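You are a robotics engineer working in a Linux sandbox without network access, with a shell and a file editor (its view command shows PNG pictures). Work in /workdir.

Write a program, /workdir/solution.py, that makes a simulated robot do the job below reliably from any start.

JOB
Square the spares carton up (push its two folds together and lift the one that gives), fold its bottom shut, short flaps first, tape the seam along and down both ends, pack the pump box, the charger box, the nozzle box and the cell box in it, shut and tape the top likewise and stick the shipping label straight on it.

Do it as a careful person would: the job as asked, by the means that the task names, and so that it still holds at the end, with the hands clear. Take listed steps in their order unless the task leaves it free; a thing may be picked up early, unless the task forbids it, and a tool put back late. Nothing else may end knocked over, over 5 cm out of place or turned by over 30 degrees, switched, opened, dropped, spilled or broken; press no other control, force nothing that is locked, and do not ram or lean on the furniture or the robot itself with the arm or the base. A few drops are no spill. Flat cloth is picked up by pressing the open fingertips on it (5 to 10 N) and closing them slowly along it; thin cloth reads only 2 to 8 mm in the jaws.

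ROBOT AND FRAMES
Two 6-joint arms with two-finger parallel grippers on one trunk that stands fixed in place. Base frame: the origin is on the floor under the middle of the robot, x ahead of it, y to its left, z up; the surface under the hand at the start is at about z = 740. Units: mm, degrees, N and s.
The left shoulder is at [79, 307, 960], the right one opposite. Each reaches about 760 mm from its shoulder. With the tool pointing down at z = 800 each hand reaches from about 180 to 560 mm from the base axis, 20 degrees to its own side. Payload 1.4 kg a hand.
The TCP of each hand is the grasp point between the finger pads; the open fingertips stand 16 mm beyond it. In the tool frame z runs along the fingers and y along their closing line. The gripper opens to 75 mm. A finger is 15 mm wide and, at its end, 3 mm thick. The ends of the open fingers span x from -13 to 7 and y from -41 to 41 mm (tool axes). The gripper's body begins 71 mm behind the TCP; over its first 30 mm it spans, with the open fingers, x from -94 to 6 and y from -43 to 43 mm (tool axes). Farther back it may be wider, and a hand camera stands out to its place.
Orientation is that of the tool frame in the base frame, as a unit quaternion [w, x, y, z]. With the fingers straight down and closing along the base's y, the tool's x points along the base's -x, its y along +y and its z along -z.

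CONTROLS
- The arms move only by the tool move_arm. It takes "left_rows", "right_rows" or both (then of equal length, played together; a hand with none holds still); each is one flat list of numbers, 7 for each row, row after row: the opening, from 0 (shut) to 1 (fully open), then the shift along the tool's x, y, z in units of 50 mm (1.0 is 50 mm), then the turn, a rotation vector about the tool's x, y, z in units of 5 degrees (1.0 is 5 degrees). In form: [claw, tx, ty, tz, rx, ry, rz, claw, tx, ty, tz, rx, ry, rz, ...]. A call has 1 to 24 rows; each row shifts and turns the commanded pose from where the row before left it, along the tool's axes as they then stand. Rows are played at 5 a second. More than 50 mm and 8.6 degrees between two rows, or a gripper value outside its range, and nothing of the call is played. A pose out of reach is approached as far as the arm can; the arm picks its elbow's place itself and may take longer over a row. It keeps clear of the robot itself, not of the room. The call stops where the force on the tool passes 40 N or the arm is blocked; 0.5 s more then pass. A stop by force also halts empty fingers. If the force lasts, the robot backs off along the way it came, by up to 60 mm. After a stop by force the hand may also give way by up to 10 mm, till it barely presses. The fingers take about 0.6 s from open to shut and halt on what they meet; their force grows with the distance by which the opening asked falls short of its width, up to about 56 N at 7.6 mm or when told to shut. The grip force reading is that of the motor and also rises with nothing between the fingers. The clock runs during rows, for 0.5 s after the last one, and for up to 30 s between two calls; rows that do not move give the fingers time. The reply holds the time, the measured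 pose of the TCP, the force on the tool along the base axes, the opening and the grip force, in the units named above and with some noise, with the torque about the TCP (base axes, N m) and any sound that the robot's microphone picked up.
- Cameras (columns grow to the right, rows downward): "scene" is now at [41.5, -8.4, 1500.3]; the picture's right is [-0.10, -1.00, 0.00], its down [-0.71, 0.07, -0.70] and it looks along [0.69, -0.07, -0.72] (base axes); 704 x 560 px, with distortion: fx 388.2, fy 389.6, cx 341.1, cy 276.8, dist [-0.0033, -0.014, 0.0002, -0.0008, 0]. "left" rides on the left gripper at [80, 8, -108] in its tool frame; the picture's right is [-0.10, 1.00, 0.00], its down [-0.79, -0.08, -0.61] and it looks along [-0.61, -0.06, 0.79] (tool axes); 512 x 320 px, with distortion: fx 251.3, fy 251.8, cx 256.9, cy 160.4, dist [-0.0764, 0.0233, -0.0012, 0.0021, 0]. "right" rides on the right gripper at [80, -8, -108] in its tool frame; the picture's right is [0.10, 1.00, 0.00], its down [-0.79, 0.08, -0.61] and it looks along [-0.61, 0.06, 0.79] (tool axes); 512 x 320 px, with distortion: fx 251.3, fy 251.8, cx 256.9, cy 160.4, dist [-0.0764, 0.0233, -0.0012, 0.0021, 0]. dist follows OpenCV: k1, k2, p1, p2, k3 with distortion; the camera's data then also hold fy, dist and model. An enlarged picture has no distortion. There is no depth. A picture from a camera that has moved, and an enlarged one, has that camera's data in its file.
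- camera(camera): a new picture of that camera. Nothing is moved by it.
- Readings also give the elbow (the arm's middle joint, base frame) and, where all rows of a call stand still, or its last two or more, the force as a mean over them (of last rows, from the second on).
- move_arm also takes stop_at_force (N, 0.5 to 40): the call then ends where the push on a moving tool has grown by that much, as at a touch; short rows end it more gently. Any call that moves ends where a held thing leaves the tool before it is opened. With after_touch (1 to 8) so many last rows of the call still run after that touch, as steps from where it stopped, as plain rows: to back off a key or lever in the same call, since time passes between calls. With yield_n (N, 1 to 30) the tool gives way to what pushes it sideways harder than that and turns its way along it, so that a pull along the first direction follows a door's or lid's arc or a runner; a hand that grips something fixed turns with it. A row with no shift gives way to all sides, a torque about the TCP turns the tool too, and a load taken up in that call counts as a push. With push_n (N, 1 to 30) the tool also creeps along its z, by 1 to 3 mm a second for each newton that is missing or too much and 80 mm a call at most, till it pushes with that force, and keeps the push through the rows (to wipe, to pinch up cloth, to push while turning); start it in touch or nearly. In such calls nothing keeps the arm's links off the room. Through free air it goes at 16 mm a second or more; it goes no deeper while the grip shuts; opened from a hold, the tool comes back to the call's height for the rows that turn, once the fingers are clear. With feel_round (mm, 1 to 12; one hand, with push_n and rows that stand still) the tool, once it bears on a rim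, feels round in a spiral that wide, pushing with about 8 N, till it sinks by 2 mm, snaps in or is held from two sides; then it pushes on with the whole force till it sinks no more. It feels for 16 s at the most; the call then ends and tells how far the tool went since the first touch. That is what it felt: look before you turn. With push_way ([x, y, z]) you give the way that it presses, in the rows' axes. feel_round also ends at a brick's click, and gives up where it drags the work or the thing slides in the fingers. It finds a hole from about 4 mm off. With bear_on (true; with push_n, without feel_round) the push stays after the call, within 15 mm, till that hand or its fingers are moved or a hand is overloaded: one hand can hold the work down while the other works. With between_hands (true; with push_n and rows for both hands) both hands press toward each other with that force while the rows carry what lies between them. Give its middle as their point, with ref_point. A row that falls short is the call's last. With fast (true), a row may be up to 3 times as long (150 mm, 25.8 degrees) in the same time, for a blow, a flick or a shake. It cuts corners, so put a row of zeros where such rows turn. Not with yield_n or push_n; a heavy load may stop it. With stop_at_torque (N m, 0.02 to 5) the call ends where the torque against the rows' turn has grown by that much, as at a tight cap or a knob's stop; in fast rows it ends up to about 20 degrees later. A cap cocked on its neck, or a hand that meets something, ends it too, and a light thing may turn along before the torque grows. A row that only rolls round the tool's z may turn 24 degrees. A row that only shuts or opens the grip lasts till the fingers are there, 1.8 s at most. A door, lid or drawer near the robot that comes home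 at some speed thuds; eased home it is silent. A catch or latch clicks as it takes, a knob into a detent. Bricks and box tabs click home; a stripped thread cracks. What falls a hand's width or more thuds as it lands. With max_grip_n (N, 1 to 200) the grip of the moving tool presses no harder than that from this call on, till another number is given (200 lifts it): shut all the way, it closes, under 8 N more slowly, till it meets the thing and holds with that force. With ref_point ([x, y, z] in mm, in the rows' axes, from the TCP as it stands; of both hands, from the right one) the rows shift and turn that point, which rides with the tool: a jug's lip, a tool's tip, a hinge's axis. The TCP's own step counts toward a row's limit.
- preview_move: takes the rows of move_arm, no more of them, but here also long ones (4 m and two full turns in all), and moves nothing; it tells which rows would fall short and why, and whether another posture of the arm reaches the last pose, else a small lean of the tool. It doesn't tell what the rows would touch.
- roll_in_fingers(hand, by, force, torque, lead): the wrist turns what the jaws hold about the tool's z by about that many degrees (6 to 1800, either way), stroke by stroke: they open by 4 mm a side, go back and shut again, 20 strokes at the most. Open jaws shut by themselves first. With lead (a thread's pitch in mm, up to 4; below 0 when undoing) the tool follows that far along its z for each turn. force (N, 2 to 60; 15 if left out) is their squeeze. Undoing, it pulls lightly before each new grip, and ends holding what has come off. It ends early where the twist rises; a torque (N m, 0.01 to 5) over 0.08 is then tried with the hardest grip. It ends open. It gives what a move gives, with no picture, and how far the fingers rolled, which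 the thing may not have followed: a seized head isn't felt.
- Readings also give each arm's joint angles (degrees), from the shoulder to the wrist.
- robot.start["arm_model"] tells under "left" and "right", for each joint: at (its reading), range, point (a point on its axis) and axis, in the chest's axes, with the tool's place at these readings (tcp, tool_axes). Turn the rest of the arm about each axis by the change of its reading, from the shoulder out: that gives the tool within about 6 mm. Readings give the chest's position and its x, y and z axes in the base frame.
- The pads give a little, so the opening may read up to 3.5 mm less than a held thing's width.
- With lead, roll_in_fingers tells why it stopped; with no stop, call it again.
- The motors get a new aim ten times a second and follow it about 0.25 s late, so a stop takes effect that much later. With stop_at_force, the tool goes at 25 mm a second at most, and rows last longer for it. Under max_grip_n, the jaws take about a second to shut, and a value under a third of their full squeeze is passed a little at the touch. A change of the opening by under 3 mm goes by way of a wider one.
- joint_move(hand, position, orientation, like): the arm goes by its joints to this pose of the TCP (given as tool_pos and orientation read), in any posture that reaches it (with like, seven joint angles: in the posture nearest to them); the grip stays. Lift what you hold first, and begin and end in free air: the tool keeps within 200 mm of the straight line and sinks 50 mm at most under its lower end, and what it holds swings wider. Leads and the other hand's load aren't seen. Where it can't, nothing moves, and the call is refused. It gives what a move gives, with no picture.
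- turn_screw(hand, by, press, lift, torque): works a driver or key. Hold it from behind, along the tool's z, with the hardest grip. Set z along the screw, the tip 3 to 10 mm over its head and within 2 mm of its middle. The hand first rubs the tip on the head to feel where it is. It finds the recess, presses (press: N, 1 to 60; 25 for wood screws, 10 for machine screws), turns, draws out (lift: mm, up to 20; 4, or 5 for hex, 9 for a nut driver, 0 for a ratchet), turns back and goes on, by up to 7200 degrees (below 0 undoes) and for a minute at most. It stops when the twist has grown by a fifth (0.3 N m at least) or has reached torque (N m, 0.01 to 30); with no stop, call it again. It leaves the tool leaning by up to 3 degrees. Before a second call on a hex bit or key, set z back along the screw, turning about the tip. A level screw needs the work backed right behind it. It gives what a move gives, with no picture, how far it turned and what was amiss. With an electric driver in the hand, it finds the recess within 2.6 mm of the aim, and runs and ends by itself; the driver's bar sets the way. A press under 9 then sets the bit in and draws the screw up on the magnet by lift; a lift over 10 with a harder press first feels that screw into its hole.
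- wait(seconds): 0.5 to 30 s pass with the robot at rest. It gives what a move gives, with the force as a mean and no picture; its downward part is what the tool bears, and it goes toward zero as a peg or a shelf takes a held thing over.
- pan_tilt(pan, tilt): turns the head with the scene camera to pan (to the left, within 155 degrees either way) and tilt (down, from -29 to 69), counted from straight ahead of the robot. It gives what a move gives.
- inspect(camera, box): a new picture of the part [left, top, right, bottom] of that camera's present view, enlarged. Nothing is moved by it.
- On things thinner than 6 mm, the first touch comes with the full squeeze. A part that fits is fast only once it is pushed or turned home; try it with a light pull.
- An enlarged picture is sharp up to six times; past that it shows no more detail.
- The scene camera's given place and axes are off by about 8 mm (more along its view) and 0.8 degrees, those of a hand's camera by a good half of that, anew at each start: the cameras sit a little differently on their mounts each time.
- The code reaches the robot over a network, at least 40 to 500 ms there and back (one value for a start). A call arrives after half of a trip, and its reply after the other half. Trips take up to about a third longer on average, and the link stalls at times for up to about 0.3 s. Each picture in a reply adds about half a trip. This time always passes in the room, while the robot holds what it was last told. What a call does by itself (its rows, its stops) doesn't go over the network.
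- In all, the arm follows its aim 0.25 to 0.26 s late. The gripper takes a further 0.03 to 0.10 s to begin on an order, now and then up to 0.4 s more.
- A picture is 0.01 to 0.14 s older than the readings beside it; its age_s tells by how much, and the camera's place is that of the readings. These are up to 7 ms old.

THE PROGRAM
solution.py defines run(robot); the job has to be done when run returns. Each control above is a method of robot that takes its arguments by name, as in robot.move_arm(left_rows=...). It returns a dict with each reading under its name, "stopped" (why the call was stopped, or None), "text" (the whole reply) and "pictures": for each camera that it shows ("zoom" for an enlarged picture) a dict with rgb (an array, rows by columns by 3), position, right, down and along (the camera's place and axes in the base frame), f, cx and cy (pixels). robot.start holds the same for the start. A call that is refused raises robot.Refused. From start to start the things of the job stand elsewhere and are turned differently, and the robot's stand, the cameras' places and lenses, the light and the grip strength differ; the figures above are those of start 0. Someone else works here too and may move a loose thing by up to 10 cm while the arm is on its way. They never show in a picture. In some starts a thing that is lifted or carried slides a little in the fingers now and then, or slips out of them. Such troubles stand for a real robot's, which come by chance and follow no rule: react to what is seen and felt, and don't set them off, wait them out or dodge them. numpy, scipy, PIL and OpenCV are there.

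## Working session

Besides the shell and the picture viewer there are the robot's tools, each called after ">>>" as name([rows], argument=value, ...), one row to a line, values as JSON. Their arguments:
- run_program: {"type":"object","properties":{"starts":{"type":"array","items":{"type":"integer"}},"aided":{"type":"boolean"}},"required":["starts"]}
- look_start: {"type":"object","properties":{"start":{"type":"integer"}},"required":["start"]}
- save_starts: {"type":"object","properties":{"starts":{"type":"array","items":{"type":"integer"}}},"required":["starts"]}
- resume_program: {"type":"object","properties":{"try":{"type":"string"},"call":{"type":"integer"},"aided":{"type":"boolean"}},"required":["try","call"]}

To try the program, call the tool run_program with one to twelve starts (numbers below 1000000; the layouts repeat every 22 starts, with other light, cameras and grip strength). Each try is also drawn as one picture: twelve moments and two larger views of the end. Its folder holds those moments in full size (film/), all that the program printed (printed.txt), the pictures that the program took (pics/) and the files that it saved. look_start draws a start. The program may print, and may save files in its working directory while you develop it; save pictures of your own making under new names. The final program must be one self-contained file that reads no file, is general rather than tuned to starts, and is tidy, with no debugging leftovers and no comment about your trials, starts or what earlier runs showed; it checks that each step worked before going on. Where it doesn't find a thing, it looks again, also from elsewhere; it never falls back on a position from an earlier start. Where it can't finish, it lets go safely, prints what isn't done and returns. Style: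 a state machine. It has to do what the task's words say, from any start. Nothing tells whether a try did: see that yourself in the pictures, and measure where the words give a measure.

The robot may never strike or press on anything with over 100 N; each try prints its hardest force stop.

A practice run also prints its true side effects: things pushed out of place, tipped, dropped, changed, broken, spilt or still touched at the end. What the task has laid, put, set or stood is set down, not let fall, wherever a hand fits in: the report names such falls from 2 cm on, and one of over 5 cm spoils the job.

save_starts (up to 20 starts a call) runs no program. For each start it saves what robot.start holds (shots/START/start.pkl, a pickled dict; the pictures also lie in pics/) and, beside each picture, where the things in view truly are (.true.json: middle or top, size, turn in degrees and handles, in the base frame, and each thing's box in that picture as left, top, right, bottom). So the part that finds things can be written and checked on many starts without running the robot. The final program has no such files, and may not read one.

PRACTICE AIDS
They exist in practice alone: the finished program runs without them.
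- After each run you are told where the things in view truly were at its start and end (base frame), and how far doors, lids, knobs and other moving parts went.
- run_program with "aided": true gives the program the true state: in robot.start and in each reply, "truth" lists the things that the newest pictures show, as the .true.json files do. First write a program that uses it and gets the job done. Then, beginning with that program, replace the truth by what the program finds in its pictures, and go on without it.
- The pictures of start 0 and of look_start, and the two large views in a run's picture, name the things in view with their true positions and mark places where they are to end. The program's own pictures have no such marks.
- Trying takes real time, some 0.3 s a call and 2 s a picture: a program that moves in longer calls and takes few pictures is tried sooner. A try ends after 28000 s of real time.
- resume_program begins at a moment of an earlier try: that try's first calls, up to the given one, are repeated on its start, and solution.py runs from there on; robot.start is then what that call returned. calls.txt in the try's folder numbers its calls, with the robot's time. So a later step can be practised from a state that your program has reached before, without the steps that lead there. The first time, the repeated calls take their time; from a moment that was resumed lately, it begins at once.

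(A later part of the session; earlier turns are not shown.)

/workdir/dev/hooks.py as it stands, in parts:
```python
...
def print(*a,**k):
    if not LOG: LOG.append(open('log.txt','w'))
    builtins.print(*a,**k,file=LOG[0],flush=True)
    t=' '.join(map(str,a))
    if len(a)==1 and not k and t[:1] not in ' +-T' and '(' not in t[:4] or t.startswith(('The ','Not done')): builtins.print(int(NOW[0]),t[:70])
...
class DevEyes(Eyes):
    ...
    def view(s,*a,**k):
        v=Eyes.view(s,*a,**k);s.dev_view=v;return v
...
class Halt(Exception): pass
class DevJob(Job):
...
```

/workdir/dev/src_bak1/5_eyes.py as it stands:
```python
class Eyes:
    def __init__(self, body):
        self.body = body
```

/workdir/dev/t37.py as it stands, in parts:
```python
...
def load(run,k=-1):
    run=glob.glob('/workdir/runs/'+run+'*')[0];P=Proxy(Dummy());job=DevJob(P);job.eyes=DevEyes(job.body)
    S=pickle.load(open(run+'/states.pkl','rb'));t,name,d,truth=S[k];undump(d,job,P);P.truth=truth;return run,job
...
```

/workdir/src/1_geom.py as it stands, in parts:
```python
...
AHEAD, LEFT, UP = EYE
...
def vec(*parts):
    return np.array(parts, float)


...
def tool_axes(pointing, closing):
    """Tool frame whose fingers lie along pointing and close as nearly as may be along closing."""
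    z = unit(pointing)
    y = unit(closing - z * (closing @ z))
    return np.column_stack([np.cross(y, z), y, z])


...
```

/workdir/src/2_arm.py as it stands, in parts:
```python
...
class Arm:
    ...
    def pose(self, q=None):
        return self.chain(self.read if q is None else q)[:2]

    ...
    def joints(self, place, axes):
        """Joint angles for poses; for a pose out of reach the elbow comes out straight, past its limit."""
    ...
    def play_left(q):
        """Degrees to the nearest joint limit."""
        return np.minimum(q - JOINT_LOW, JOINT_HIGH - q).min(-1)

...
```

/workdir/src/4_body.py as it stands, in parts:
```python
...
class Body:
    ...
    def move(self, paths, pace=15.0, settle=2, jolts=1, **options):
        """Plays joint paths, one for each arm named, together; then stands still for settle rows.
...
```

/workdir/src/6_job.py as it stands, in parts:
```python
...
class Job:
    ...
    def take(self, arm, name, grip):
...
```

```bash
cd /workdir && cat src/5_eyes.py; cp -r src dev/src_bak4
```

```text
# ---------------------------------------------------------------------------------------------- seeing

HEAD = (-12.0, 50.0)  # pan and tilt
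HEADS = [HEAD, (13.0, 58.0), (-37.0, 58.0)]  # for looking again from elsewhere
CAMERA_DOUBT = vec(5, 5, 8, 0.6, 0.6, 0.6)  # how far its place and its axes may be off
WOOD = vec(0.15, -0.32)  # colours are the logarithms of red and of blue over green
COLOURS = {"pump": (-0.5, 0.47), "charger": (0.4, -1.15), "nozzle": (-0.7, -0.5), "cell": (0.25, 0.65),
           "gun": (0.95, -0.2), "tape": (0.42, -0.95)}
CIRCLE = yawed(np.arange(0, 360, 15)) @ AHEAD
WHOLE_TABLE, IN_FRONT = over_table((170, 900), (-800, 400), 80), over_table((350, 530), (-500, 150), 0)
# Where the head is turned and what is enlarged, in the search for a thing.
SEARCH = [(HEAD, WHOLE_TABLE)] + [(HEAD, over_table((170, 750), (y, y + 480), 80)) for y in (-80, -440, -800)] \
    + [(head, WHOLE_TABLE) for head in HEADS[1:]]
FINGER_CONE = np.array([(x, side * y, z) for z, y, xs in ((12.2, 2.8, (-5.7, 5)), (-18, 7.7, (-34, 5.5)))
                        for x in xs for side in (1, -1)])


class Unseen(Trouble):
    """A thing was looked for and not found."""


def soft(value, middle, width):
    """From -1 well under middle to 1 well over it."""
    return np.clip((value - middle) / width, -1, 1)


def mounted(camera, mount):
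    """A camera's place and axes, shifted and turned in its own frame."""
    return camera[0] + camera[1] @ mount[:3], camera[1] @ rotation_of(mount[3:])


def climb(score, start, steps, rounds=2):
    """The numbers near start that score best, and their score."""
    best, steps = np.array(start, float), np.array(steps, float)
    for _ in range(rounds):
        simplex = np.vstack([0 * steps, np.eye(len(steps))]) - 1 / (len(steps) + 1)
        found = minimize(lambda x: -score(*(best + x * steps)), simplex[0], method="Nelder-Mead",
                         options={"initial_simplex": simplex, "xatol": 0.03, "fatol": np.inf, "maxfev": 300})
        best, steps = best + found.x * steps, -steps / 2
    return best, -found.fun


def best_of(score, starts, steps, keep=3):
    """Climbs from the few most promising of many starts."""
    starts = sorted(starts, key=lambda start: -score(*start))[:keep]
    return max((climb(score, start, steps) for start in starts), key=lambda found: found[1])


class View:
    """An enlarged picture of the head camera, as maps that are 1 for a kind of surface and -1 for others."""

    def __init__(self, picture, mount, tone):
        self.given = np.array(picture["position"]), np.array([picture[way] for way in ("right", "down", "along")]).T
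        self.place, self.axes = mounted(self.given, mount)
        self.focal, self.centre = picture["f"], vec(picture["cx"], picture["cy"])
        red, green, blue = np.log(cv2.GaussianBlur(picture["rgb"].astype(np.float32), (0, 0), 1.2) + 2).transpose(2, 0, 1)
        self.clear = np.ones(green.shape, np.float32)  # 0 where an arm may be in the way
        self.tone = tone or self.table_tone(red - green, blue - green, green)
        self.red, self.blue, self.light = red - green - self.tone[0], blue - green - self.tone[1], green - self.tone[2]
        self.warmth = self.red + 0.45 * self.blue  # card is warmer than the table, in light and in shade

    def table_tone(self, red, blue, light):
        """The picture's cast and brightness, from the table, which is the cooler of the two browns in front."""
        front = (self.outline([IN_FRONT]) > 0) & (red - blue > 0.25)
        brown = np.hypot(red - np.median(red[front]), blue - np.median(blue[front])) < 0.11
        brown &= self.outline([WHOLE_TABLE]) > 0
        warmth = (red + 0.45 * blue)[brown]
        wood = np.abs(warmth - np.percentile(warmth, 35)) < 0.025
        red, blue, light = (float(np.median(part[brown][wood])) for part in (red, blue, light))
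        return red - float(WOOD[0]), blue - float(WOOD[1]), light

    def pixels(self, points, mount=None):
        place, axes = (self.place, self.axes) if mount is None else mounted(self.given, mount)
        local = (points - place) @ axes
        return local[..., :2] / local[..., 2:] * self.focal + self.centre

    def on_plane(self, pixels, height):
        rays = np.insert((pixels - self.centre) / self.focal, 2, 1, -1) @ self.axes.T
        return self.place + rays * (height - self.place[2]) / rays[..., 2:]

    def scale(self, points):
        """Pixels to the mm."""
        return self.focal / ((points - self.place) @ self.axes[:, 2])

    def hide(self, balls):
        balls = balls[self.scale(balls[:, :3]) > 0]
        for pixel, radius in zip(self.pixels(balls[:, :3]), self.scale(balls[:, :3]) * (balls[:, 3] * 1.2 + 14)):
            cv2.circle(self.clear, np.clip(pixel, -9999, 9999).astype(int).tolist(), int(min(radius, 2000)), 0, -1)

    def coloured(self, name):
        colour = vec(*COLOURS[name])
        x, y = (colour / (colour @ colour)).tolist()
        share = self.red * x + self.blue * y
        return np.minimum(soft(share, 0.62, 0.12), soft(0.33 * share, np.abs(self.red * y - self.blue * x), 0.08))

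    def brown(self):
        return np.minimum(soft(-self.blue, 0.18, 0.05), soft(self.red, 0.04, 0.05))

    def grey(self):
        return soft(0.2, np.hypot(self.red, self.blue), 0.07)

    def white(self):
        return np.minimum(self.grey(), soft(self.light, -0.25, 0.2))

    def dark(self):
        return np.minimum(soft(0.25, np.hypot(self.red, self.blue), 0.07), soft(-self.light, 0.3, 0.2))

    def card(self):
        """Card or tape; the gun's roll, the boxes and black shade count neither way."""
        card = np.minimum(self.brown(), soft(self.warmth, 0.035, 0.02))
        return card * (np.hypot(self.red, self.blue) < 0.6) * (self.light > -2.2)

    def filled(self, weights):
        """A map with the gaps that print leaves in it filled in."""
        size = int(6 * self.scale(self.on_plane(vec(*self.light.shape[::-1]) / 2, TABLE_Z))) | 1
        return cv2.morphologyEx(weights, cv2.MORPH_CLOSE, np.ones((size, size)))

    def bare(self):
        return np.minimum(np.minimum(self.brown(), soft(0.035, self.warmth, 0.02)), soft(self.blue, -0.5, 0.05))

    def outline(self, solids):
        """The pixels that some convex solids, each given by its corners, cover."""
        mask = np.zeros(self.clear.shape, np.uint8)
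        for corners in solids:
            hull = cv2.convexHull((self.pixels(corners).clip(-9999, 9999) * 16).astype(np.int32))
            cv2.fillConvexPoly(mask, hull, 1, shift=4)
        return mask

    def cover(self, weights, solids):
        mask = self.outline(solids)
        return cv2.mean(weights, mask)[0] * cv2.countNonZero(mask)

    def share(self, weights, solids):
        """The mean of a map over what is seen of some solids."""
        return self.cover(weights * self.clear, solids) / max(self.cover(self.clear, solids), 30)

    def blobs(self, weights, height, count=4):
        """Where the largest patches of a map lie, if they are at that height over the table's room."""
        mask = cv2.morphologyEx((weights > 0).astype(np.uint8), cv2.MORPH_OPEN, np.ones((3, 3)))
        _, _, stats, middles = cv2.connectedComponentsWithStats(mask)
        places = self.on_plane(middles[1 + np.argsort(-stats[1:, 4])], height)[:, :2]
        return places[((places > WHOLE_TABLE[0, :2]) & (places < WHOLE_TABLE[-1, :2])).all(1)][:count]

    def edge_score(self, blur):
        """A function that tells how well the visible edges of some sheets lie on edges of the picture.

        An edge is a step in warmth or light, or the line of fluting where card is cut.
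        """
        fluting = np.abs(self.light - cv2.GaussianBlur(self.light, (0, 0), 3)) * (self.light > -1.8)
        maps = np.dstack([np.clip(self.warmth, -0.02, 0.09) / 0.04, self.light / 0.2, self.clear, fluting / 0.04])
        maps = cv2.GaussianBlur(maps, (0, 0), blur)
        along = np.linspace(0.06, 0.94, 12)[:, None]

        def score(sheets):
            sheets = np.array(sheets)
            points = (sheets[:, :, None] * (1 - along) + np.roll(sheets, -1, 1)[:, :, None] * along).reshape(-1, 12, 3)
            first, second = sheets[:, 1] - sheets[:, 0], sheets[:, 3] - sheets[:, 0]
            normals = np.cross(first, second)
            into_sheet = np.linalg.inv(np.stack([first, second, normals], -1))
            start = np.einsum("sij,snj->sni", into_sheet, points.reshape(1, -1, 3) - sheets[:, :1])
            ray = np.einsum("sij,nj->sni", into_sheet, unit(self.place - points.reshape(-1, 3)))
            far = -start[..., 2:] / ray[..., 2:]
            inside = np.abs(start[..., :2] + ray[..., :2] * far - 0.5).max(-1) < 0.495
            seen = ~(inside & (far[..., 0] > 5)).any(0).reshape(-1, 12)
            pixels = self.pixels(points)
            run = pixels[:, -1] - pixels[:, 0]
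            aside = (unit(run + 1e-6)[:, ::-1] * (1, -1) * blur * 1.5)[:, None]
            one, on, other = (cv2.remap(maps, (pixels + way * aside).astype(np.float32), None, cv2.INTER_LINEAR)
                              for way in (1, 0, -1))
            step = np.sqrt(((one - other)[..., :2] ** 2).sum(-1) + on[..., 3] ** 2)
            worth = (step / (step + 1) - 0.3) * seen * (on[..., 2] > 0.98)
            facing = np.abs((unit(normals) * unit(self.place - sheets.mean(1))).sum(1))
            return worth.mean(1) @ (np.linalg.norm(run, axis=1) * np.repeat(np.minimum(1, facing / 0.15), 4))
        return score

    # ---- finding things; each gives what it found and how sure it is, from -1 to 1

    def find_fingertip(self, place, axes):
        """The pixel of the shut fingers' tip."""
        tip, size = place + axes @ FINGERTIP, int(20 * self.scale(place))
        u, v = self.pixels(tip).astype(int)
        cone = self.outline([place + FINGER_CONE @ axes.T])[v - size:v + size + 1, u - size:u + size + 1]
        disc = cv2.circle(np.zeros(cone.shape, np.float32), (size, size), size, 1, -1)
        pattern = np.where(cone, disc / (disc * cone).sum(), -disc / (disc * (1 - cone)).sum()) / 2
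        finger = np.minimum(self.grey(), soft(-self.light, 0.2, 0.15))
        _, sure, _, corner = cv2.minMaxLoc(cv2.matchTemplate(finger, pattern, cv2.TM_CCORR))
        return self.pixels(tip) + corner - vec(u, v) + size, sure

    def find_box(self, name, floor=TABLE_Z):
        """A box is its own colour and whatever else near that is not brown: its white stripe and its print."""
        colour = (self.coloured(name) * self.clear > 0).astype(np.uint8)
        others = np.max([self.coloured(other) for other in COLOURS if other not in (name, "tape")], 0)
        weights = np.minimum(soft(np.hypot(self.red - 0.19, 0.8 * (self.blue + 0.35)), 0.17, 0.05), -others)
        weights = (np.minimum(self.filled(weights), 0.7) + np.float32(0.3) * colour) * self.clear

        def score(x, y, yaw):
            return self.cover(weights, [box_corners(box_block(name, x, y, yaw, floor))])

        starts = [(*(place + yawed(yaw)[:2, 1] * aside), yaw) for place in self.blobs(colour, floor + 25)
                  for yaw in range(0, 180, 20) for aside in (-10, 0, 10)]
        if not starts:
            return None, -1
        box = box_block(name, *best_of(score, starts, (8, 8, 12))[0], floor)
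        return box, min(self.share(weights, [box_corners(box)]), 3 * self.share(colour, [box_corners(box)]))

    def find_gun(self):
        red = self.coloured("gun") * self.clear

        def score(*pose):
            gun = Gun(*pose)
            return self.cover(red, gun_red_parts(gun.centre, gun.axes))

        starts = [(*(place - yawed(yaw)[:2] @ ROLL), yaw) for place in self.blobs(red, TABLE_Z + 58)
                  for yaw in range(0, 360, 8)]
        if not starts:
            return None, -1
        gun = Gun(*best_of(score, starts, (8, 8, 5))[0])
        return gun, self.share(red, gun_red_parts(gun.centre, gun.axes))

    def find_held_gun(self, centre, axes):
        """The pose of the gun in the hand, which may be shifted and turned about the grip from the one given."""
        red, black = self.coloured("gun") * self.clear, self.dark() * self.clear
        tape = self.filled(soft(self.red, 0.28, 0.04)) * self.clear
        pivot, area = centre + axes @ TAPING_GRIP.place, self.scale(centre) ** 2

        def pose(*numbers):
            turned = rotation_of(vec(*numbers[3:]))
            return pivot + numbers[:3] + turned @ (centre - pivot), turned @ axes

        def score(*numbers):
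            *orange, end = gun_tape_parts(*pose(*numbers))
            fit = self.cover(tape, orange) + self.cover(black - tape, [end]) + self.cover(red, gun_red_parts(*pose(*numbers))[:1])
            return fit / area - np.square(numbers) @ vec(2, 2, 2, 3, 3, 3)

        starts = [(0, 0, 0, *(axes @ (0, y, z))) for y in range(-15, 16, 5) for z in range(-15, 16, 5)]
        found = pose(*best_of(score, starts, (4, 4, 4, 3, 3, 3), 2)[0])
        return found, self.share(tape, gun_tape_parts(*found)[1:3])

    def find_label(self):
        """The label as it lies on its dark feeder."""
        paper, dark = self.filled(self.white()) * self.clear, self.dark() * self.clear
        on_label = paper - dark

        def score(*pose):
            label = label_block(*pose)
            return self.cover(on_label, [box_corners(label)]) + self.cover(dark, [box_corners(feeder_block(label))]) / 2

        starts = [(x + ahead, y + aside, yaw) for x, y in self.blobs(dark, LABEL_Z - 20, 6)
                  for ahead in (-45, -15) for aside in (-20, 0, 20) for yaw in range(-40, 41, 20)]
        if not starts:
            return None, -1
        label = label_block(*best_of(score, starts, (10, 10, 10))[0])
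        return label, self.share(paper, [box_corners(label)])

    def find_leaflet(self):
        """The middle of the leaflet's foot, where white paper meets the table, and its yaw."""
        paper, brown = self.filled(self.white()) * self.clear, self.brown() * self.clear

        def strip(x, y, yaw, reach):
            foot, half = vec(x, y, TABLE_Z), yawed(yaw) @ LEFT * 210
            return [sheet(foot - half, foot + half, yawed(yaw) @ reach)]

        def score(*pose):
            return self.cover(paper, strip(*pose, vec(14, 0, 38))) + self.cover(brown, strip(*pose, -AHEAD * 45))

        pose, _ = best_of(score, itertools.product(range(450, 850, 15), range(-450, 0, 50), (0,)), (10, 25, 3))
        return tuple(pose), self.share(paper, strip(*pose, vec(14, 0, 38)))

    def find_table(self, x, y):
        """The corners of the part of the table that lies short of a point on it: how far brown reaches from there."""
        xs, ys = np.arange(x, x - 450, -2), y + np.arange(-600, 601, 2)
        grid = np.stack(np.broadcast_arrays(xs[:, None], ys, TABLE_Z), -1)
        brown = cv2.remap(self.brown(), self.pixels(grid).astype(np.float32), None, cv2.INTER_LINEAR, borderValue=-1)
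        near = np.cumsum(np.percentile(brown[:, 120:-120], 65, axis=1)).argmax()
        columns = np.percentile(brown[:near + 1], 75, axis=0)
        right, left = (300 + way * np.cumsum(columns[300::way]).argmax() for way in (-1, 1))
        return np.array([(xs[near], ys[right]), (x, ys[left])])

    def find_sheets(self, build, starts, steps, scans=()):
        """Fits a thing of card, which build makes from some numbers, first by its outline and then by its edges.

        scans lists (index, values): those numbers are tried through their whole range as well.
        """
        card = self.card() * self.clear
        scale = self.scale(build(*starts[0]).sheets()[0][0])
        coarse, fine = self.edge_score(3.5 * scale), self.edge_score(1.6 * scale)

        def score(edges, *numbers):
            sheets = build(*numbers).sheets()
            return self.cover(card, sheets) / (scale * 14) + (edges(sheets) if edges else 0)

        def scanned(edges, numbers):
            for index, values in scans:
                tries = [np.concatenate([numbers[:index], [value], numbers[index + 1:]]) for value in values]
                numbers = max(tries, key=lambda numbers: score(edges, *numbers))
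            return numbers

        rest = starts[0][3:]
        pose = best_of(lambda *pose: score(None, *pose, *rest), [start[:3] for start in starts], (15, 15, 6), 1)[0]
        numbers = scanned(coarse, np.concatenate([pose, rest]))
        numbers = climb(lambda *numbers: score(coarse, *numbers), numbers, steps, 1)[0]
        numbers = climb(lambda *numbers: score(fine, *numbers), scanned(fine, numbers), np.array(steps) / 2)[0]
        thing = build(*numbers)
        return thing, self.share(card, thing.sheets())

    def find_tube(self, guess, wide):
        guess = guess or Tube(*WHOLE_TABLE.mean(0)[:2], 0, 0)
        return self.find_sheets(lambda x, y, yaw, angle: Tube(x, y, yaw, max(angle, 0), guess.shut),
                                [(*pose, guess.angle) for pose in poses_near(*guess.foot[:2], guess.yaw, wide)],
                                (6, 6, 2, 5), [(3, range(0, 130, 4))])

    def find_carton(self, guess, wide, loose):
        """The flaps named in loose are measured, from any angle once folded; the others are taken as guessed."""
        def build(x, y, yaw, skew, *flaps):
            flaps = {side: min(angle, guess.flaps[side] + 10) for side, angle in zip(loose, flaps)}
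            return Carton(x, y, yaw, guess.stilts, guess.flaps | flaps, np.clip(skew, -12, 12))

        packed = (np.max([self.coloured(name) for name in BOX_SIZES] + [self.white()], 0) > 0).astype(np.uint8)
        packed *= self.outline([guess.top + CIRCLE * 70 * (1, 1, 0)])
        self.clear *= 1 - cv2.dilate(cv2.erode(packed, np.ones((3, 3))), np.ones((21, 21)))
        rest = guess.skew, *(guess.flaps[side] for side in loose)
        return self.find_sheets(build, [(*pose, *rest) for pose in poses_near(*guess.centre[:2], guess.yaw, wide)],
                                (5, 5, 2, 2) + (6,) * len(loose),
                                [(k, range(-9, 100, 3)) for k, side in enumerate(loose, 4) if guess.flaps[side] > 25])

    def find_stuck_label(self, carton):
        paper = self.filled(self.white()) * self.clear * self.outline([carton.top + CIRCLE * 160])
        paper = np.where(self.outline(carton.sheets()), paper, np.minimum(paper, 0))

        def score(*pose):
            return self.cover(paper, [box_corners(label_block(*pose, carton.top[2]))])

        starts = [(*place, carton.yaw + yaw) for place in self.blobs(paper, carton.top[2]) for yaw in range(0, 180, 15)]
        if not starts:
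            return None, -1
        label = label_block(*best_of(score, starts, (8, 8, 6))[0], carton.top[2])
        return label, self.share(paper, [box_corners(label)])


def poses_near(x, y, yaw, wide):
    steps = range(-240, 241, 60) if wide else (-40, 0, 40)
    return [(x + dx, y + dy, yaw + turned) for dx in steps for dy in steps for turned in (-20, 0, 20)]


def solids_of(thing):
    return [box_corners(block) for block in blocks_of(thing)]


class Eyes:
    """The head camera: aims enlarged pictures, finds things in them, and calibrates itself and the arms."""

    def __init__(self, body):
        self.body = body
        self.mount = np.zeros(6)  # how far the camera is shifted and turned from where it is said to be
        self.tone = self.head = self.wide = self.table_top = None
        self.sightings = []

    def turn_head(self, head):
        if head != self.head:
            self.head = head
            self.body.take(self.body.robot.pan_tilt(pan=head[0], tilt=head[1]))
            self.body.wait(0.5)
            self.wide = View(self.body.robot.camera(camera="scene")["pictures"]["scene"], self.mount, (0, 0, 0))

    def view(self, points, margin=50.0, head=HEAD, hide_loads=True):
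        """A new picture that shows some points with a margin round them."""
        self.turn_head(head)
        pixels, whole = self.wide.pixels(points, self.mount), vec(*self.wide.light.shape[::-1])
        size = np.ptp(pixels, axis=0) + 2 * margin * self.wide.scale(points).max()
        size = whole * np.clip((size / whole).max(), 1 / 6, 1)
        corner = np.clip((pixels.min(0) + pixels.max(0) - size) / 2, 0, whole - size)
        reply = self.body.robot.inspect(camera="scene", box=np.append(corner, corner + size).astype(int).tolist())
        view = View(reply["pictures"]["zoom"], self.mount, self.tone)
        self.tone = view.tone
        for arm in self.body.arms:
            view.hide(arm.balls(loaded=hide_loads)[0])
        return view

    def find(self, what, guess, finder, least):
        """Looks closely where a thing should be; failing that all over the table, also with the head turned.

        finder takes a view, a guess and whether to search widely; least is how sure it has to be.
        """
        for head, region in ([(HEAD, None)] if guess else []) + SEARCH:
            thing = guess if region is None else finder(self.view(region, 0, head), guess, True)[0]
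            for _ in range(2):
                if thing is None:
                    break
                points = np.vstack(solids_of(thing))
                view = self.view(points, head=head)
                thing, sure = finder(view, thing, False)
                if sure > least and np.linalg.norm(np.vstack(solids_of(thing)).mean(0) - points.mean(0)) < 40:
                    return thing
        raise Unseen(f"the {what} is not to be seen")

    def missing(self, things):
        """The names of those things in whose place bare table has come to light."""
        shapes = {name: gun_red_parts(thing.centre, thing.axes) if isinstance(thing, Gun) else
                  thing.sheets()[4:] if isinstance(thing, Carton) else solids_of(thing) for name, thing in things.items()}
        view = self.view(np.vstack(sum(shapes.values(), [])), 20)
        bare = cv2.erode((view.bare() > 0.3) * view.clear, np.ones((5, 5)))
        return [name for name, solids in shapes.items()
                if view.cover(bare, solids) > min(0.2 * view.outline(solids).sum(), 2500 * view.scale(solids[0][0]) ** 2)]

    def taped(self, carton):
        view = self.view(np.vstack(carton.sheets()))
        return min(view.share(view.coloured("tape"), [patch]) for patch in carton.seam_patches()) > 0.5

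    def still_there(self, label):
        view = self.view(box_corners(label))
        return view.share(view.filled(view.white()), [box_corners(label)]) > 0.5

    def tube(self, guess):
        return self.find("carton", guess, View.find_tube, 0.72)

    def carton(self, guess, loose=()):
        return self.find("carton", guess, lambda view, near, wide: view.find_carton(near, wide, loose), 0.7)

    def on_table(self, what, guess, finder, least, but=()):
        """Finds a small thing on the table; but lists things that are not to be mistaken for it."""
        def find_there(view, *_):
            view.clear *= 1 - view.outline([solid for thing in but for solid in solids_of(thing)])
            view.clear *= view.outline([over_table(*(self.table_top + ((-40, -20), (130, 20))).T, 80)])
            return finder(view)

        return self.find(what, guess, find_there, least)

    def gun(self, guess):
        return self.on_table("tape gun", guess, View.find_gun, 0.6)

    def grip_on_gun(self, arm):
        """How the gun really sits in the hand."""
        self.body.wait(0.5)
        guess = TAPING_GRIP.thing_pose(*arm.pose())
        found, sure = self.view(np.vstack(gun_tape_parts(*guess)), 45, hide_loads=False).find_held_gun(*guess)
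        if sure < 0.5 or np.linalg.norm(found[0] - guess[0] + (found[1] - guess[1]) @ ROLLER) > 40:
            raise Trouble("the gun has slid in the hand")
        return TAPING_GRIP.as_found(arm.pose(), found)

    def label(self, guess):
        return self.on_table("label", guess, View.find_label, 0.8)

    def stuck_label(self, carton):
        return self.find("label", carton, lambda view, *_: view.find_stuck_label(carton), 0.7)

    def box(self, name, guess, but=()):
        return self.on_table(f"{name} box", guess, lambda view: view.find_box(name), 0.5, but)

    def packed_box(self, name, guess, carton):
        """A box in the open carton, as far as the near side lets it be seen; None if there is none."""
        view = self.view(box_corners(guess), 70)
        near = [carton.flap_sheet("near"), carton.wall_sheet("near")]
        view.clear *= view.outline([np.vstack(carton.sheets())]) * (1 - cv2.dilate(view.outline(near), np.ones((15, 15))))
        box, sure = view.find_box(name, guess.centre[2] - guess.half[2])
        return box if sure > 0.4 else None

    def table(self):
        """The leaflet's foot, and the corners of the part of the table that is in view."""
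        for head in HEADS:
            self.tone = None
            view = self.view(WHOLE_TABLE, 0, head)
            leaflet, sure = view.find_leaflet()
            if sure > 0.35:
                self.table_top = view.find_table(*leaflet[:2])
                return leaflet, self.table_top
        raise Unseen("the leaflet is not to be seen")

    def sight(self, arm, on_table=False):
        """Notes where the camera sees an arm's shut fingertips."""
        self.body.wait(0.5)
        view = self.view(arm.tip()[None], 60)
        pixel, sure = view.find_fingertip(*arm.pose())
        if sure > 0.8:
            self.sightings.append((arm, arm.read, view.given, (pixel - view.centre) / view.focal, on_table))
        return sure > 0.8

    def calibrate(self):
        """Fits the camera's mount, the arms' bases and their joints' zeros to the sightings; tells how many agree."""
        spread = np.concatenate([CAMERA_DOUBT, ARM_DOUBT, ARM_DOUBT])

        def adopt(numbers):
            self.mount = numbers[:6]
            for arm, errors in zip(self.body.arms, numbers[6:].reshape(2, -1)):
                arm.correct(errors)

        def misfit(shares):
            adopt(shares * spread)
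            misses = []
            for arm, q, given, ray, on_table in self.sightings:
                place, axes = arm.pose(q)
                tip, (camera, camera_axes) = place + axes @ FINGERTIP, mounted(given, self.mount)
                local = (tip - camera) @ camera_axes
                misses += [*(local[:2] - ray * local[2]), on_table * (tip[2] - np.abs(axes[2]) @ TIP_HALF - TABLE_Z)]
            return np.concatenate([misses, 1.3 * shares])

        while True:
            fit = least_squares(misfit, np.zeros(len(spread)), loss="soft_l1", f_scale=2.0)
            misses = np.linalg.norm(misfit(fit.x)[:-len(spread)].reshape(-1, 3), axis=1)
            if misses.max() < 5:
                return len(misses)
            del self.sightings[misses.argmax()]
```

```bash
cd /workdir && grep -n -A25 "== pack" runs/080_start103/log.txt | cut -c1-220 | head -60; cat dev/x_roller.py; cat dev/mont.py
```

```text
212:== pack 1082
213-  see carton [ 414.4 -194.2] yaw 1.1 l 0 r 0 f 0 n 0 err [-8  3  0  0  0 -1  0]
214-pum(-8 2 0)   plan ferry l 0.57 (-86,59)-(-60,59)
215-    grip pump 34.9 tcp [356.4  21.7 766.6] box-in-tool [-3.   7.1 12.9] dyaw 0.5 tilt 0 F [-0.  -0.3 -0.8] 
216-    load pump tcp [337.6  49.4 794.5] box-in-tool [-5.3  7.5 14.2] dyaw 0.3 tilt 1 F [ 0.2 -0.2 -0.9] 
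217:== pack 1112
218-  see carton [ 414.3 -194. ] yaw 0.9 l 0 r 0 f 0 n 0 err [-8  4  0  0  0 -1  0]
219-pum(-8 3 -0)     grip pump 34.9 tcp [341.   44.1 767.2] box-in-tool [ 4.5 -7.8 10.2] dyaw 0.3 tilt 0 F [-0.3  0.4  1.5] 
220-  plan in r 1.24 (16,77)-(10,89)
221-    down [-2.2  1.9 -0.8] [-3.1 -0.1 -4. ] r[-0.3  0.3 -1.8] [510.0, -196.0, 792.0] y-89 t90 bbf=89.9 fbf=90.1 lbf=89.8 lw=91.5 rbf=89.8
222-    down [13.   4.2  8.2] r[-0.8 -0.7 -5.3] [510.0, -196.0, 792.0] y-89 t89 bbf=89.9 fbf=90 lbf=89.8 lw=91.5 rbf=89.8
223-pack: something is in the way inside the carton
224:== pack 1163
225-    load pump tcp [342.   44.6 794.9] box-in-tool [ 5.  -7.4 10. ] dyaw 0.2 tilt 1 F [ 0.   0.  -0.7] 
226-  see carton [ 414.3 -193.9] yaw 1.0 l 0 r 0 f 0 n 0 err [-9  4  0  0  0 -1  0]
227-pum(-8 3 -0)     grip pump 34.9 tcp [341.7  46.1 765. ] box-in-tool [ 5.6 -7.6  8. ] dyaw -0.6 tilt 0 F [ 0.1  0.2 -0. ] 
228-  plan in r 1.24 (16,77)-(179,89)
229-    down [-1.7 -2.2 -4.5] [-5.7 -0.3 -3.2] r[ 0.2 -0.5 -3.4] [510.0, -196.0, 792.0] y-89 t90 bbf=89.9 fbf=90 lbf=89.8 lw=91.5 rbf=89.8
230-    down [14.9  4.8  7.5] r[-0.4 -1.4 -6.7] [510.0, -196.0, 792.0] y-89 t89 bbf=89.9 fbf=90 lbf=89.8 lw=91.5 rbf=89.8
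231-pack: something is in the way inside the carton
232:== pack 1230
233-    load pump tcp [343.4  48.1 796. ] box-in-tool [ 5.2 -6.8  8. ] dyaw -0.7 tilt 1 F [ 0.1 -0.1 -1.1] 
234-  see carton [ 414.5 -194. ] yaw 1.1 l 0 r 0 f 0 n 0 err [-9  4  0  0  0 -1  0]
235-pum(-8 3 0)     grip pump 34.9 tcp [342.9  49.5 765.4] box-in-tool [ 5.8 -7.2  8.4] dyaw -0.3 tilt 0 F [ 0.1 -0.1 -0.1] 
236-  plan in r 1.24 (16,77)-(-121,89)
237-    down [-1.5 -1.1 -3.3] [-3.1 -1.2 -3.2] r[-0.1 -0.5 -2.7] [510.0, -196.0, 792.0] y-89 t90 bbf=89.9 fbf=90 lbf=89.8 lw=91.5 rbf=89.8
238-    down [14.   4.9  7.8] r[-0.5 -1.4 -6.2] [511.0, -196.0, 792.0] y-89 t89 bbf=89.9 fbf=90 lbf=89.7 lw=91.5 rbf=89.7
239-pack: something is in the way inside the carton
240:== pack 1297
241-    load pump tcp [343.6  51.7 796.4] box-in-tool [ 7.  -6.9  8.3] dyaw -1.0 tilt 1 F [ 0.3 -0.4 -1.2] 
242-  see carton [ 415.1 -194.1] yaw 1.2 l 0 r 0 f 0 n 0 err [-8  3  0  0  0  0  0]
243-pum(-8 2 -0)     grip pump 34.9 tcp [344.5  50.4 765.5] box-in-tool [ 6.6 -7.2  8.5] dyaw -0.5 tilt 0 F [ 0.1 -0.1 -0.3] 
244-  plan in r 1.25 (15,77)-(-171,89)
245-    down [-0.5 -1.5 -4.4] [-4.8 -0.4 -3.8] r[ 0.  -0.6 -3.5] [510.0, -196.0, 792.0] y-89 t90 bbf=89.9 fbf=90 lbf=89.7 lw=91.5 rbf=89.7
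246-    down [14.2  5.   6.8] r[-0.6 -1.4 -6.4] [511.0, -196.0, 792.0] y-89 t89 bbf=89.9 fbf=90 lbf=89.7 lw=91.5 rbf=89.7
247-    set pump tcp [ 443.3 -188.9  781.3] box-in-tool [  1.4 -10.2   6.1] dyaw -0.2 tilt 5 F [-0.7 -1.5 -6.4] 
248-== centre_pump 1364
249-  see carton [ 415.5 -194.6] yaw 1.4 l 0 r 0 f 0 n 0 err [-8  3  0  0  0  0  0]
250-  packed pum(-8 1 -0)
251-    pump 5.4 3.6 -1.7 [510.0, -196.0, 792.0] y-89 t90 
252-  plan in r 1.36 (15,77)-(-96,89)
253-    down [0. 0. 0.] [-2.1 -1.6 -3.7] r[ 0.1 -0.4 -1.6] [510.0, -196.0, 792.0] y-89 t90 bbf=89.8 fbf=90 lbf=89.7 lw=91.5 rbf=89.7
254-    down [10.6  4.2  9.6] r[-0.  -1.4 -6. ] [510.0, -196.0, 792.0] y-89 t90 bbf=89.8 fbf=90 lbf=89.7 lw=91.5 rbf=89.7
255-centre_pump: something is in the way inside the carton
256-HALT

def hover(s):
    right=s.right;carton=s.look_at('carton',LONG_FLAPS)
    def shot(st):
        q=s.roller_path(carton,[st])[0][0];s.travel(right,q);s.body.trim(right,q);s.body.wait(.5)
        o,G=TAPING_GRIP.thing_pose(*right.pose())
        v=s.eyes.view(np.array([o+G@ROLLER,o+G@ROLL]),60);s.trace('gun')
        pickle.dump((s.body.robot.last['pictures'],o,G,s.eyes.mount,s.eyes.tone,v.__dict__,s.body.robot.truth['red tape gun']),open('hover_%06.1f.pkl'%s.body.robot.t,'wb'))
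    shot((-160,70,0,0,0));shot((-160,70,-25,0,0));shot((-160,70,15,0,0))
    raise Halt()
DevJob.hover=hover
import sys,glob,cv2,numpy as np
def mont(files,out,cols=2,w=704):
    ims=[]
    for f in files:
        im=cv2.imread(f);im=cv2.resize(im,(w,int(im.shape[0]*w/im.shape[1])),interpolation=cv2.INTER_AREA)
        cv2.putText(im,f.split('/')[-1][:-4],(4,16),0,0.55,(0,255,255),2);ims.append(im)
    rows=[]
    for i in range(0,len(ims),cols):
        r=ims[i:i+cols];H=max(a.shape[0] for a in r)
        r=[np.pad(a,((0,H-a.shape[0]),(0,0),(0,0))) for a in r]
        while len(r)<cols:r.append(r[0]*0)
        rows.append(np.hstack(r))
    cv2.imwrite(out,np.vstack(rows))
if __name__=='__main__':
    mont(sys.argv[3:],'/tmp/m.png',int(sys.argv[1]),int(sys.argv[2]))
```

```bash
cd /workdir && awk '$2>1125 && $2<1150' runs/080_start103/calls.txt | cut -c1-150; cat dev/x_pack.py | head -40
```

```text
578 1125.7 s move_arm
579 1127.0 s move_arm
580 1130.0 s move_arm
581 1131.9 s move_arm
582 1137.4 s move_arm
583 1137.6 s inspect
584 1141.1 s move_arm
585 1142.7 s move_arm
586 1144.0 s move_arm
587 1146.6 s move_arm
588 1147.7 s move_arm
589 1149.5 s move_arm
_mv=Body.move
def mv(s,paths,**k):
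    _mv(s,paths,**k);A=s.right;J=JOB[0]
    if A in paths and A.pose()[0][2]<900 and isinstance(J.carton,Carton) and np.linalg.norm((A.pose()[0]-J.carton.centre)[:2])<100:
        c=J.carton;o=vec(*c.centre[:2],740);t=s.robot.truth.get(NAME[0]+' box');fresh=t and t['at']==s.robot.t
        print('     at',(A.pose()[0]-o)@c.axes,'told',(A.pose(A.told)[0]-o)@c.axes,'F',A.push(A.pose()[0])@c.axes,'w %.0f'%A.width,'box',((vec(*t['centre'])-o)@c.axes,t['yaw'],t.get('tilt')) if fresh else '')
Body.move=mv;JOB=[];NAME=['pump']
_i=DevJob.__init__
def init(s,r): _i(s,r);JOB.append(s)
DevJob.__init__=init
_l=DevJob.lane
def lane(s,n): NAME[0]=n;return _l(s,n)
DevJob.lane=lane
```

```bash
cd /workdir && awk '$2>1146 && $2<1165' runs/080_start103/calls.txt | cut -c1-150
cat > dev/x_peek.py <<'E'
def peek(s):
    r=s.body.robot;c=s.carton
    s.body.take(r.start)
    R=s.right;print('tcp',R.pose()[0],'q',R.read,'axes',R.pose()[1].T)
    s.eyes.view(np.array([c.top+UP*200,c.centre]),60)
    L=s.left
    for k,(p,d) in enumerate([(vec(c.centre[0]+10,c.centre[1]+290,900),vec(0,-1,0.3)),(vec(c.centre[0]+120,c.centre[1]+290,900),vec(-.2,-1,0.3))]):
        best=None
        for sg in (1,-1):
            q=L.joints(p,tool_axes(d,AHEAD*sg))
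            if best is None or L.play_left(q)>L.play_left(best): best=q
        print(best)
        s.body.move({L:best},pace=40.)
        r.camera(camera='left')
    r.camera(camera='right')
    raise Halt()
DevJob.peek=peek
E
python3 - <<'E'
import pickle
for x in pickle.load(open('/workdir/runs/080_start103/states.pkl','rb')): print(int(x[0]),x[1],end='; ')
E
```

```text
587 1146.6 s move_arm
588 1147.7 s move_arm
589 1149.5 s move_arm
590 1151.2 s move_arm
591 1155.5 s move_arm
592 1156.3 s joint_move
593 1158.8 s move_arm
594 1163.8 s move_arm
595 1164.0 s inspect
0 start; 7 survey; 9 calibrate_in_air; 160 survey; 160 calibrate_on_table; 268 survey; 268 square; 268 pop_open; 335 square; 335 raise_walls; 393 square; 393 overbend; 466 square; 466 stand; 517 fold_short; 575 fold_short; 575 crease_short; 618 crease_short; 652 crease_short; 652 fold_long; 697 fold_long; 755 fold_long; 755 fetch_gun; 786 fetch_gun; 799 tape; 912 put_gun_down; 944 check_tape; 944 lay_down; 981 lay_down; 1031 square; 1031 stand; 1082 pack; 1112 pack; 1163 pack; 1230 pack; 1297 pack; 1364 centre_pump; 1387 centre_pump; 
```

```bash
cd /workdir && python3 dev/build.py at=080_start103:pack:1 STATE=peek x=x_peek.py
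```

```text
resume 080_start103 call 570 1112.0 1112.0
```

>>> resume_program(try="080_start103", call=589, aided=true)

```text
start 103: the program ran to its end; ended at 1182 s after 51 calls; force stops 0; side effects: sp pump is still touched; sp carton front top is still touched; picture: runs/081_start103/film.png
truly, at the start (base frame, mm): spares carton middle [475.0, -200.0, 742.0], turned -90.0 degrees; pump box middle [365.0, 12.0, 757.0], turned -88.0 degrees; spares carton inside top [430.0, -200.0, 828.0], turned -90.0 degrees; charger box middle [568.0, 108.0, 757.0], turned 78.0 degrees; nozzle box middle [623.0, 2.0, 754.0], turned -68.0 degrees; cell box middle [437.0, 34.0, 751.0], turned 118.0 degrees; shipping label middle [715.0, 10.0, 815.0], turned -90.0 degrees; folded teal t-shirt middle [357.0, 346.0, 769.0], turned -89.0 degrees; folded teal t-shirt middle [365.0, 337.0, 749.0], turned -91.0 degrees; spares carton left bottom flap middle [385.0, -165.0, 749.0], turned to 0.0 degrees (shut 90.0, open 0.0); spares carton front bottom flap middle [381.0, -200.0, 742.0], turned to 0.0 degrees (shut 90.0, open 0.0); spares carton left wall middle [475.0, -165.0, 749.0], turned to 2.0 degrees (shut 90.0, open 0.0); spares carton back bottom flap middle [381.0, -370.0, 752.0], turned to 0.0 degrees (shut 90.0, open 0.0); spares carton back wall middle [475.0, -370.0, 752.0], turned to 178.0 degrees (shut 90.0, open 0.0); spares carton left top flap middle [565.0, -165.0, 749.0], turned to 0.0 degrees (shut 90.0, open 0.0); spares carton front top flap middle [569.0, -200.0, 742.0], turned to 0.0 degrees (shut 90.0, open 0.0)
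truly, at the end (base frame, mm): spares carton middle [510.0, -196.0, 792.0], turned -89.0 degrees; pump box middle [452.0, -189.0, 776.0], turned -89.0 degrees; spares carton inside top [423.0, -198.0, 749.0], turned -89.0 degrees; charger box middle [568.0, 108.0, 757.0], turned 78.0 degrees; nozzle box middle [623.0, 2.0, 754.0], turned -68.0 degrees; cell box middle [437.0, 34.0, 751.0], turned 118.0 degrees; shipping label middle [715.0, 10.0, 815.0], turned -90.0 degrees; spares carton front bottom flap middle [466.0, -197.0, 742.0], turned to 90.0 degrees (shut 90.0, open 0.0); spares carton back bottom flap middle [379.0, -194.0, 743.0], turned to 89.7 degrees (shut 90.0, open 0.0); spares carton left bottom flap middle [420.0, -117.0, 746.0], turned to 89.7 degrees (shut 90.0, open 0.0); spares carton right bottom flap middle [426.0, -274.0, 746.0], turned to 89.7 degrees (shut 90.0, open 0.0); spares carton back wall middle [337.0, -195.0, 794.0], turned to 88.5 degrees (shut 90.0, open 0.0); spares carton front top flap middle [511.0, -196.0, 886.0], turned to -0.1 degrees (shut 90.0, open 0.0); spares carton left wall middle [421.0, -74.0, 793.0], turned to 91.5 degrees (shut 90.0, open 0.0); spares carton right wall middle [426.0, -317.0, 793.0], turned to 91.5 degrees (shut 90.0, open 0.0); spares carton back top flap middle [338.0, -195.0, 888.0], turned to 0.5 degrees (shut 90.0, open 0.0)
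truly, parts that move: spares carton left bottom flap turns from 90 (shut) to 0 (open) degrees: 0 at the start, 0 to 156.4 on the way, 89.7 at the end; spares carton front bottom flap turns from 90 (shut) to 0 (open) degrees: 0 at the start, -4.5 to 90.3 on the way, 90 at the end; spares carton left wall turns from 90 (shut) to 0 (open) degrees: 2 at the start, 2 to 135 on the way, 91.5 at the end; spares carton back bottom flap turns from 90 (shut) to 0 (open) degrees: 0 at the start, -3.9 to 90.3 on the way, 89.7 at the end; spares carton back wall turns from 90 (shut) to 0 (open) degrees: 178 at the start, 45 to 178 on the way, 88.5 at the end; spares carton left top flap turns from 90 (shut) to 0 (open) degrees: 0 at the start, 0 to 0.5 on the way, 0.2 at the end; spares carton front top flap turns from 90 (shut) to 0 (open) degrees: 0 at the start, -2.1 to 3.8 on the way, -0.1 at the end; spares carton back top flap turns from 90 (shut) to 0 (open) degrees: 0 at the start, -2.4 to 3.2 on the way, 0.5 at the end
1159 peek: the pump box is not to be seen
1170 peek: the pump box is not to be seen
1181 peek: the pump box is not to be seen
1181 HALT
```

```bash
cd /workdir && cat >> dev/x_peek.py <<'E'
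DevJob.look_round=DevJob.lay_leftovers=lambda s:None
E
python3 dev/build.py at=080_start103:pack:1 STATE=peek x=x_peek.py
```

```text
resume 080_start103 call 570 1112.0 1112.0
```

>>> resume_program(try="080_start103", call=589, aided=true)

```text
start 103: the program ran to its end; ended at 1202 s after 27 calls; force stops 0; side effects: ws pile was pushed out of place; sp pump is still touched; sp carton front top is still touched; ws pile is still touched; picture: runs/082_start103/film.png
truly, at the start (base frame, mm): spares carton middle [475.0, -200.0, 742.0], turned -90.0 degrees; pump box middle [365.0, 12.0, 757.0], turned -88.0 degrees; spares carton inside top [430.0, -200.0, 828.0], turned -90.0 degrees; charger box middle [568.0, 108.0, 757.0], turned 78.0 degrees; nozzle box middle [623.0, 2.0, 754.0], turned -68.0 degrees; cell box middle [437.0, 34.0, 751.0], turned 118.0 degrees; shipping label middle [715.0, 10.0, 815.0], turned -90.0 degrees; folded teal t-shirt middle [357.0, 346.0, 769.0], turned -89.0 degrees; folded teal t-shirt middle [365.0, 337.0, 749.0], turned -91.0 degrees; spares carton left bottom flap middle [385.0, -165.0, 749.0], turned to 0.0 degrees (shut 90.0, open 0.0); spares carton front bottom flap middle [381.0, -200.0, 742.0], turned to 0.0 degrees (shut 90.0, open 0.0); spares carton left wall middle [475.0, -165.0, 749.0], turned to 2.0 degrees (shut 90.0, open 0.0); spares carton back bottom flap middle [381.0, -370.0, 752.0], turned to 0.0 degrees (shut 90.0, open 0.0); spares carton back wall middle [475.0, -370.0, 752.0], turned to 178.0 degrees (shut 90.0, open 0.0); spares carton left top flap middle [565.0, -165.0, 749.0], turned to 0.0 degrees (shut 90.0, open 0.0); spares carton front top flap middle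 [569.0, -200.0, 742.0], turned to 0.0 degrees (shut 90.0, open 0.0)
truly, at the end (base frame, mm): spares carton middle [510.0, -196.0, 792.0], turned -89.0 degrees; pump box middle [453.0, -188.0, 776.0], turned -89.0 degrees; spares carton inside top [423.0, -198.0, 748.0], turned -89.0 degrees; charger box middle [604.0, 40.0, 757.0], turned 48.0 degrees; nozzle box middle [635.0, -16.0, 754.0], turned -50.0 degrees; cell box middle [433.0, 22.0, 751.0], turned 125.0 degrees; shipping label middle [715.0, 10.0, 815.0], turned -90.0 degrees; spares carton front bottom flap middle [466.0, -197.0, 742.0], turned to 90.0 degrees (shut 90.0, open 0.0); spares carton back bottom flap middle [379.0, -194.0, 742.0], turned to 89.8 degrees (shut 90.0, open 0.0); spares carton left bottom flap middle [420.0, -117.0, 746.0], turned to 89.7 degrees (shut 90.0, open 0.0); spares carton right bottom flap middle [426.0, -274.0, 746.0], turned to 89.7 degrees (shut 90.0, open 0.0); spares carton back wall middle [336.0, -195.0, 793.0], turned to 88.5 degrees (shut 90.0, open 0.0); spares carton front top flap middle [510.0, -196.0, 886.0], turned to -0.4 degrees (shut 90.0, open 0.0); spares carton left wall middle [420.0, -74.0, 793.0], turned to 91.5 degrees (shut 90.0, open 0.0); spares carton right wall middle [425.0, -317.0, 793.0], turned to 91.5 degrees (shut 90.0, open 0.0); spares carton back top flap middle [337.0, -195.0, 887.0], turned to 0.5 degrees (shut 90.0, open 0.0)
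truly, parts that move: spares carton left bottom flap turns from 90 (shut) to 0 (open) degrees: 0 at the start, 0 to 89.8 on the way, 89.7 at the end; spares carton front bottom flap turns from 90 (shut) to 0 (open) degrees: 0 at the start, 0 to 90 on the way, 90 at the end; spares carton left wall turns from 90 (shut) to 0 (open) degrees: 2 at the start, 2 to 91.5 on the way, 91.5 at the end; spares carton back bottom flap turns from 90 (shut) to 0 (open) degrees: 0 at the start, 0 to 89.9 on the way, 89.8 at the end; spares carton back wall turns from 90 (shut) to 0 (open) degrees: 178 at the start, 88.5 to 178 on the way, 88.5 at the end; spares carton left top flap turns from 90 (shut) to 0 (open) degrees: 0 at the start, 0 to 0.2 on the way, 0.2 at the end; spares carton front top flap turns from 90 (shut) to 0 (open) degrees: 0 at the start, -0.4 to 0 on the way, -0.4 at the end; spares carton right bottom flap turns from 90 (shut) to 0 (open) degrees: 89.8 at the start, 89.7 to 89.8 on the way, 89.7 at the end
1151 [  10.5   81.9  101.  -156.1   21.2 -121.4]
1161 peek: stopped in row 4 (left hand): the arm was blocked (forearm on so
1171 [  10.5   81.9  101.  -156.1   21.2 -121.4]
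1181 peek: a pose was out of reach
1191 [  10.5   81.9  101.  -156.1   21.2 -121.4]
1198 [   5.1  104.1   13.9 -142.4   19.5  109. ]
1202 peek: a pose was out of reach
1202 HALT
```

```bash
cd /workdir && ls runs/082_start103/pics | head; head -8 runs/082_start103/log.txt | cut -c1-250; f=$(ls runs/082_start103/pics/*zoom.png | head -1); python3 dev/mont.py 2 700 $f $(ls runs/082_start103/film/* | head -1)
```

```text
652_scene.json
652_scene.png
653_zoom.json
653_zoom.png
661_zoom.json
661_zoom.png
670_zoom.json
670_zoom.png
673_left.json
673_left.png
resume 1112.0 1151.8 pack
== peek 1151 tcp [ 441.3 -189.6  782.7] q [ 21.6  39.   98.7  36.7  89.4 -69.4] axes [[ 0.  -1.  -0. ]
 [-1.  -0.  -0.1]
 [ 0.1  0.  -1. ]]
[  10.5   81.9  101.  -156.1   21.2 -121.4]
  !! stop 1159.7 stopped in row 6 (left hand): the arm was blocked (forearm on something out [-2.1, 0.4, 6.1] [-0.1, -0.2, 0.2]
  !! stop 1161.5 stopped in row 4 (left hand): the arm was blocked (forearm on something out [-3.5, 1.7, 5.3] [0.1, -0.8, -0.5]
peek: stopped in row 4 (left hand): the arm was blocked (forearm on something outside); the commanded pose is now the measured one
```

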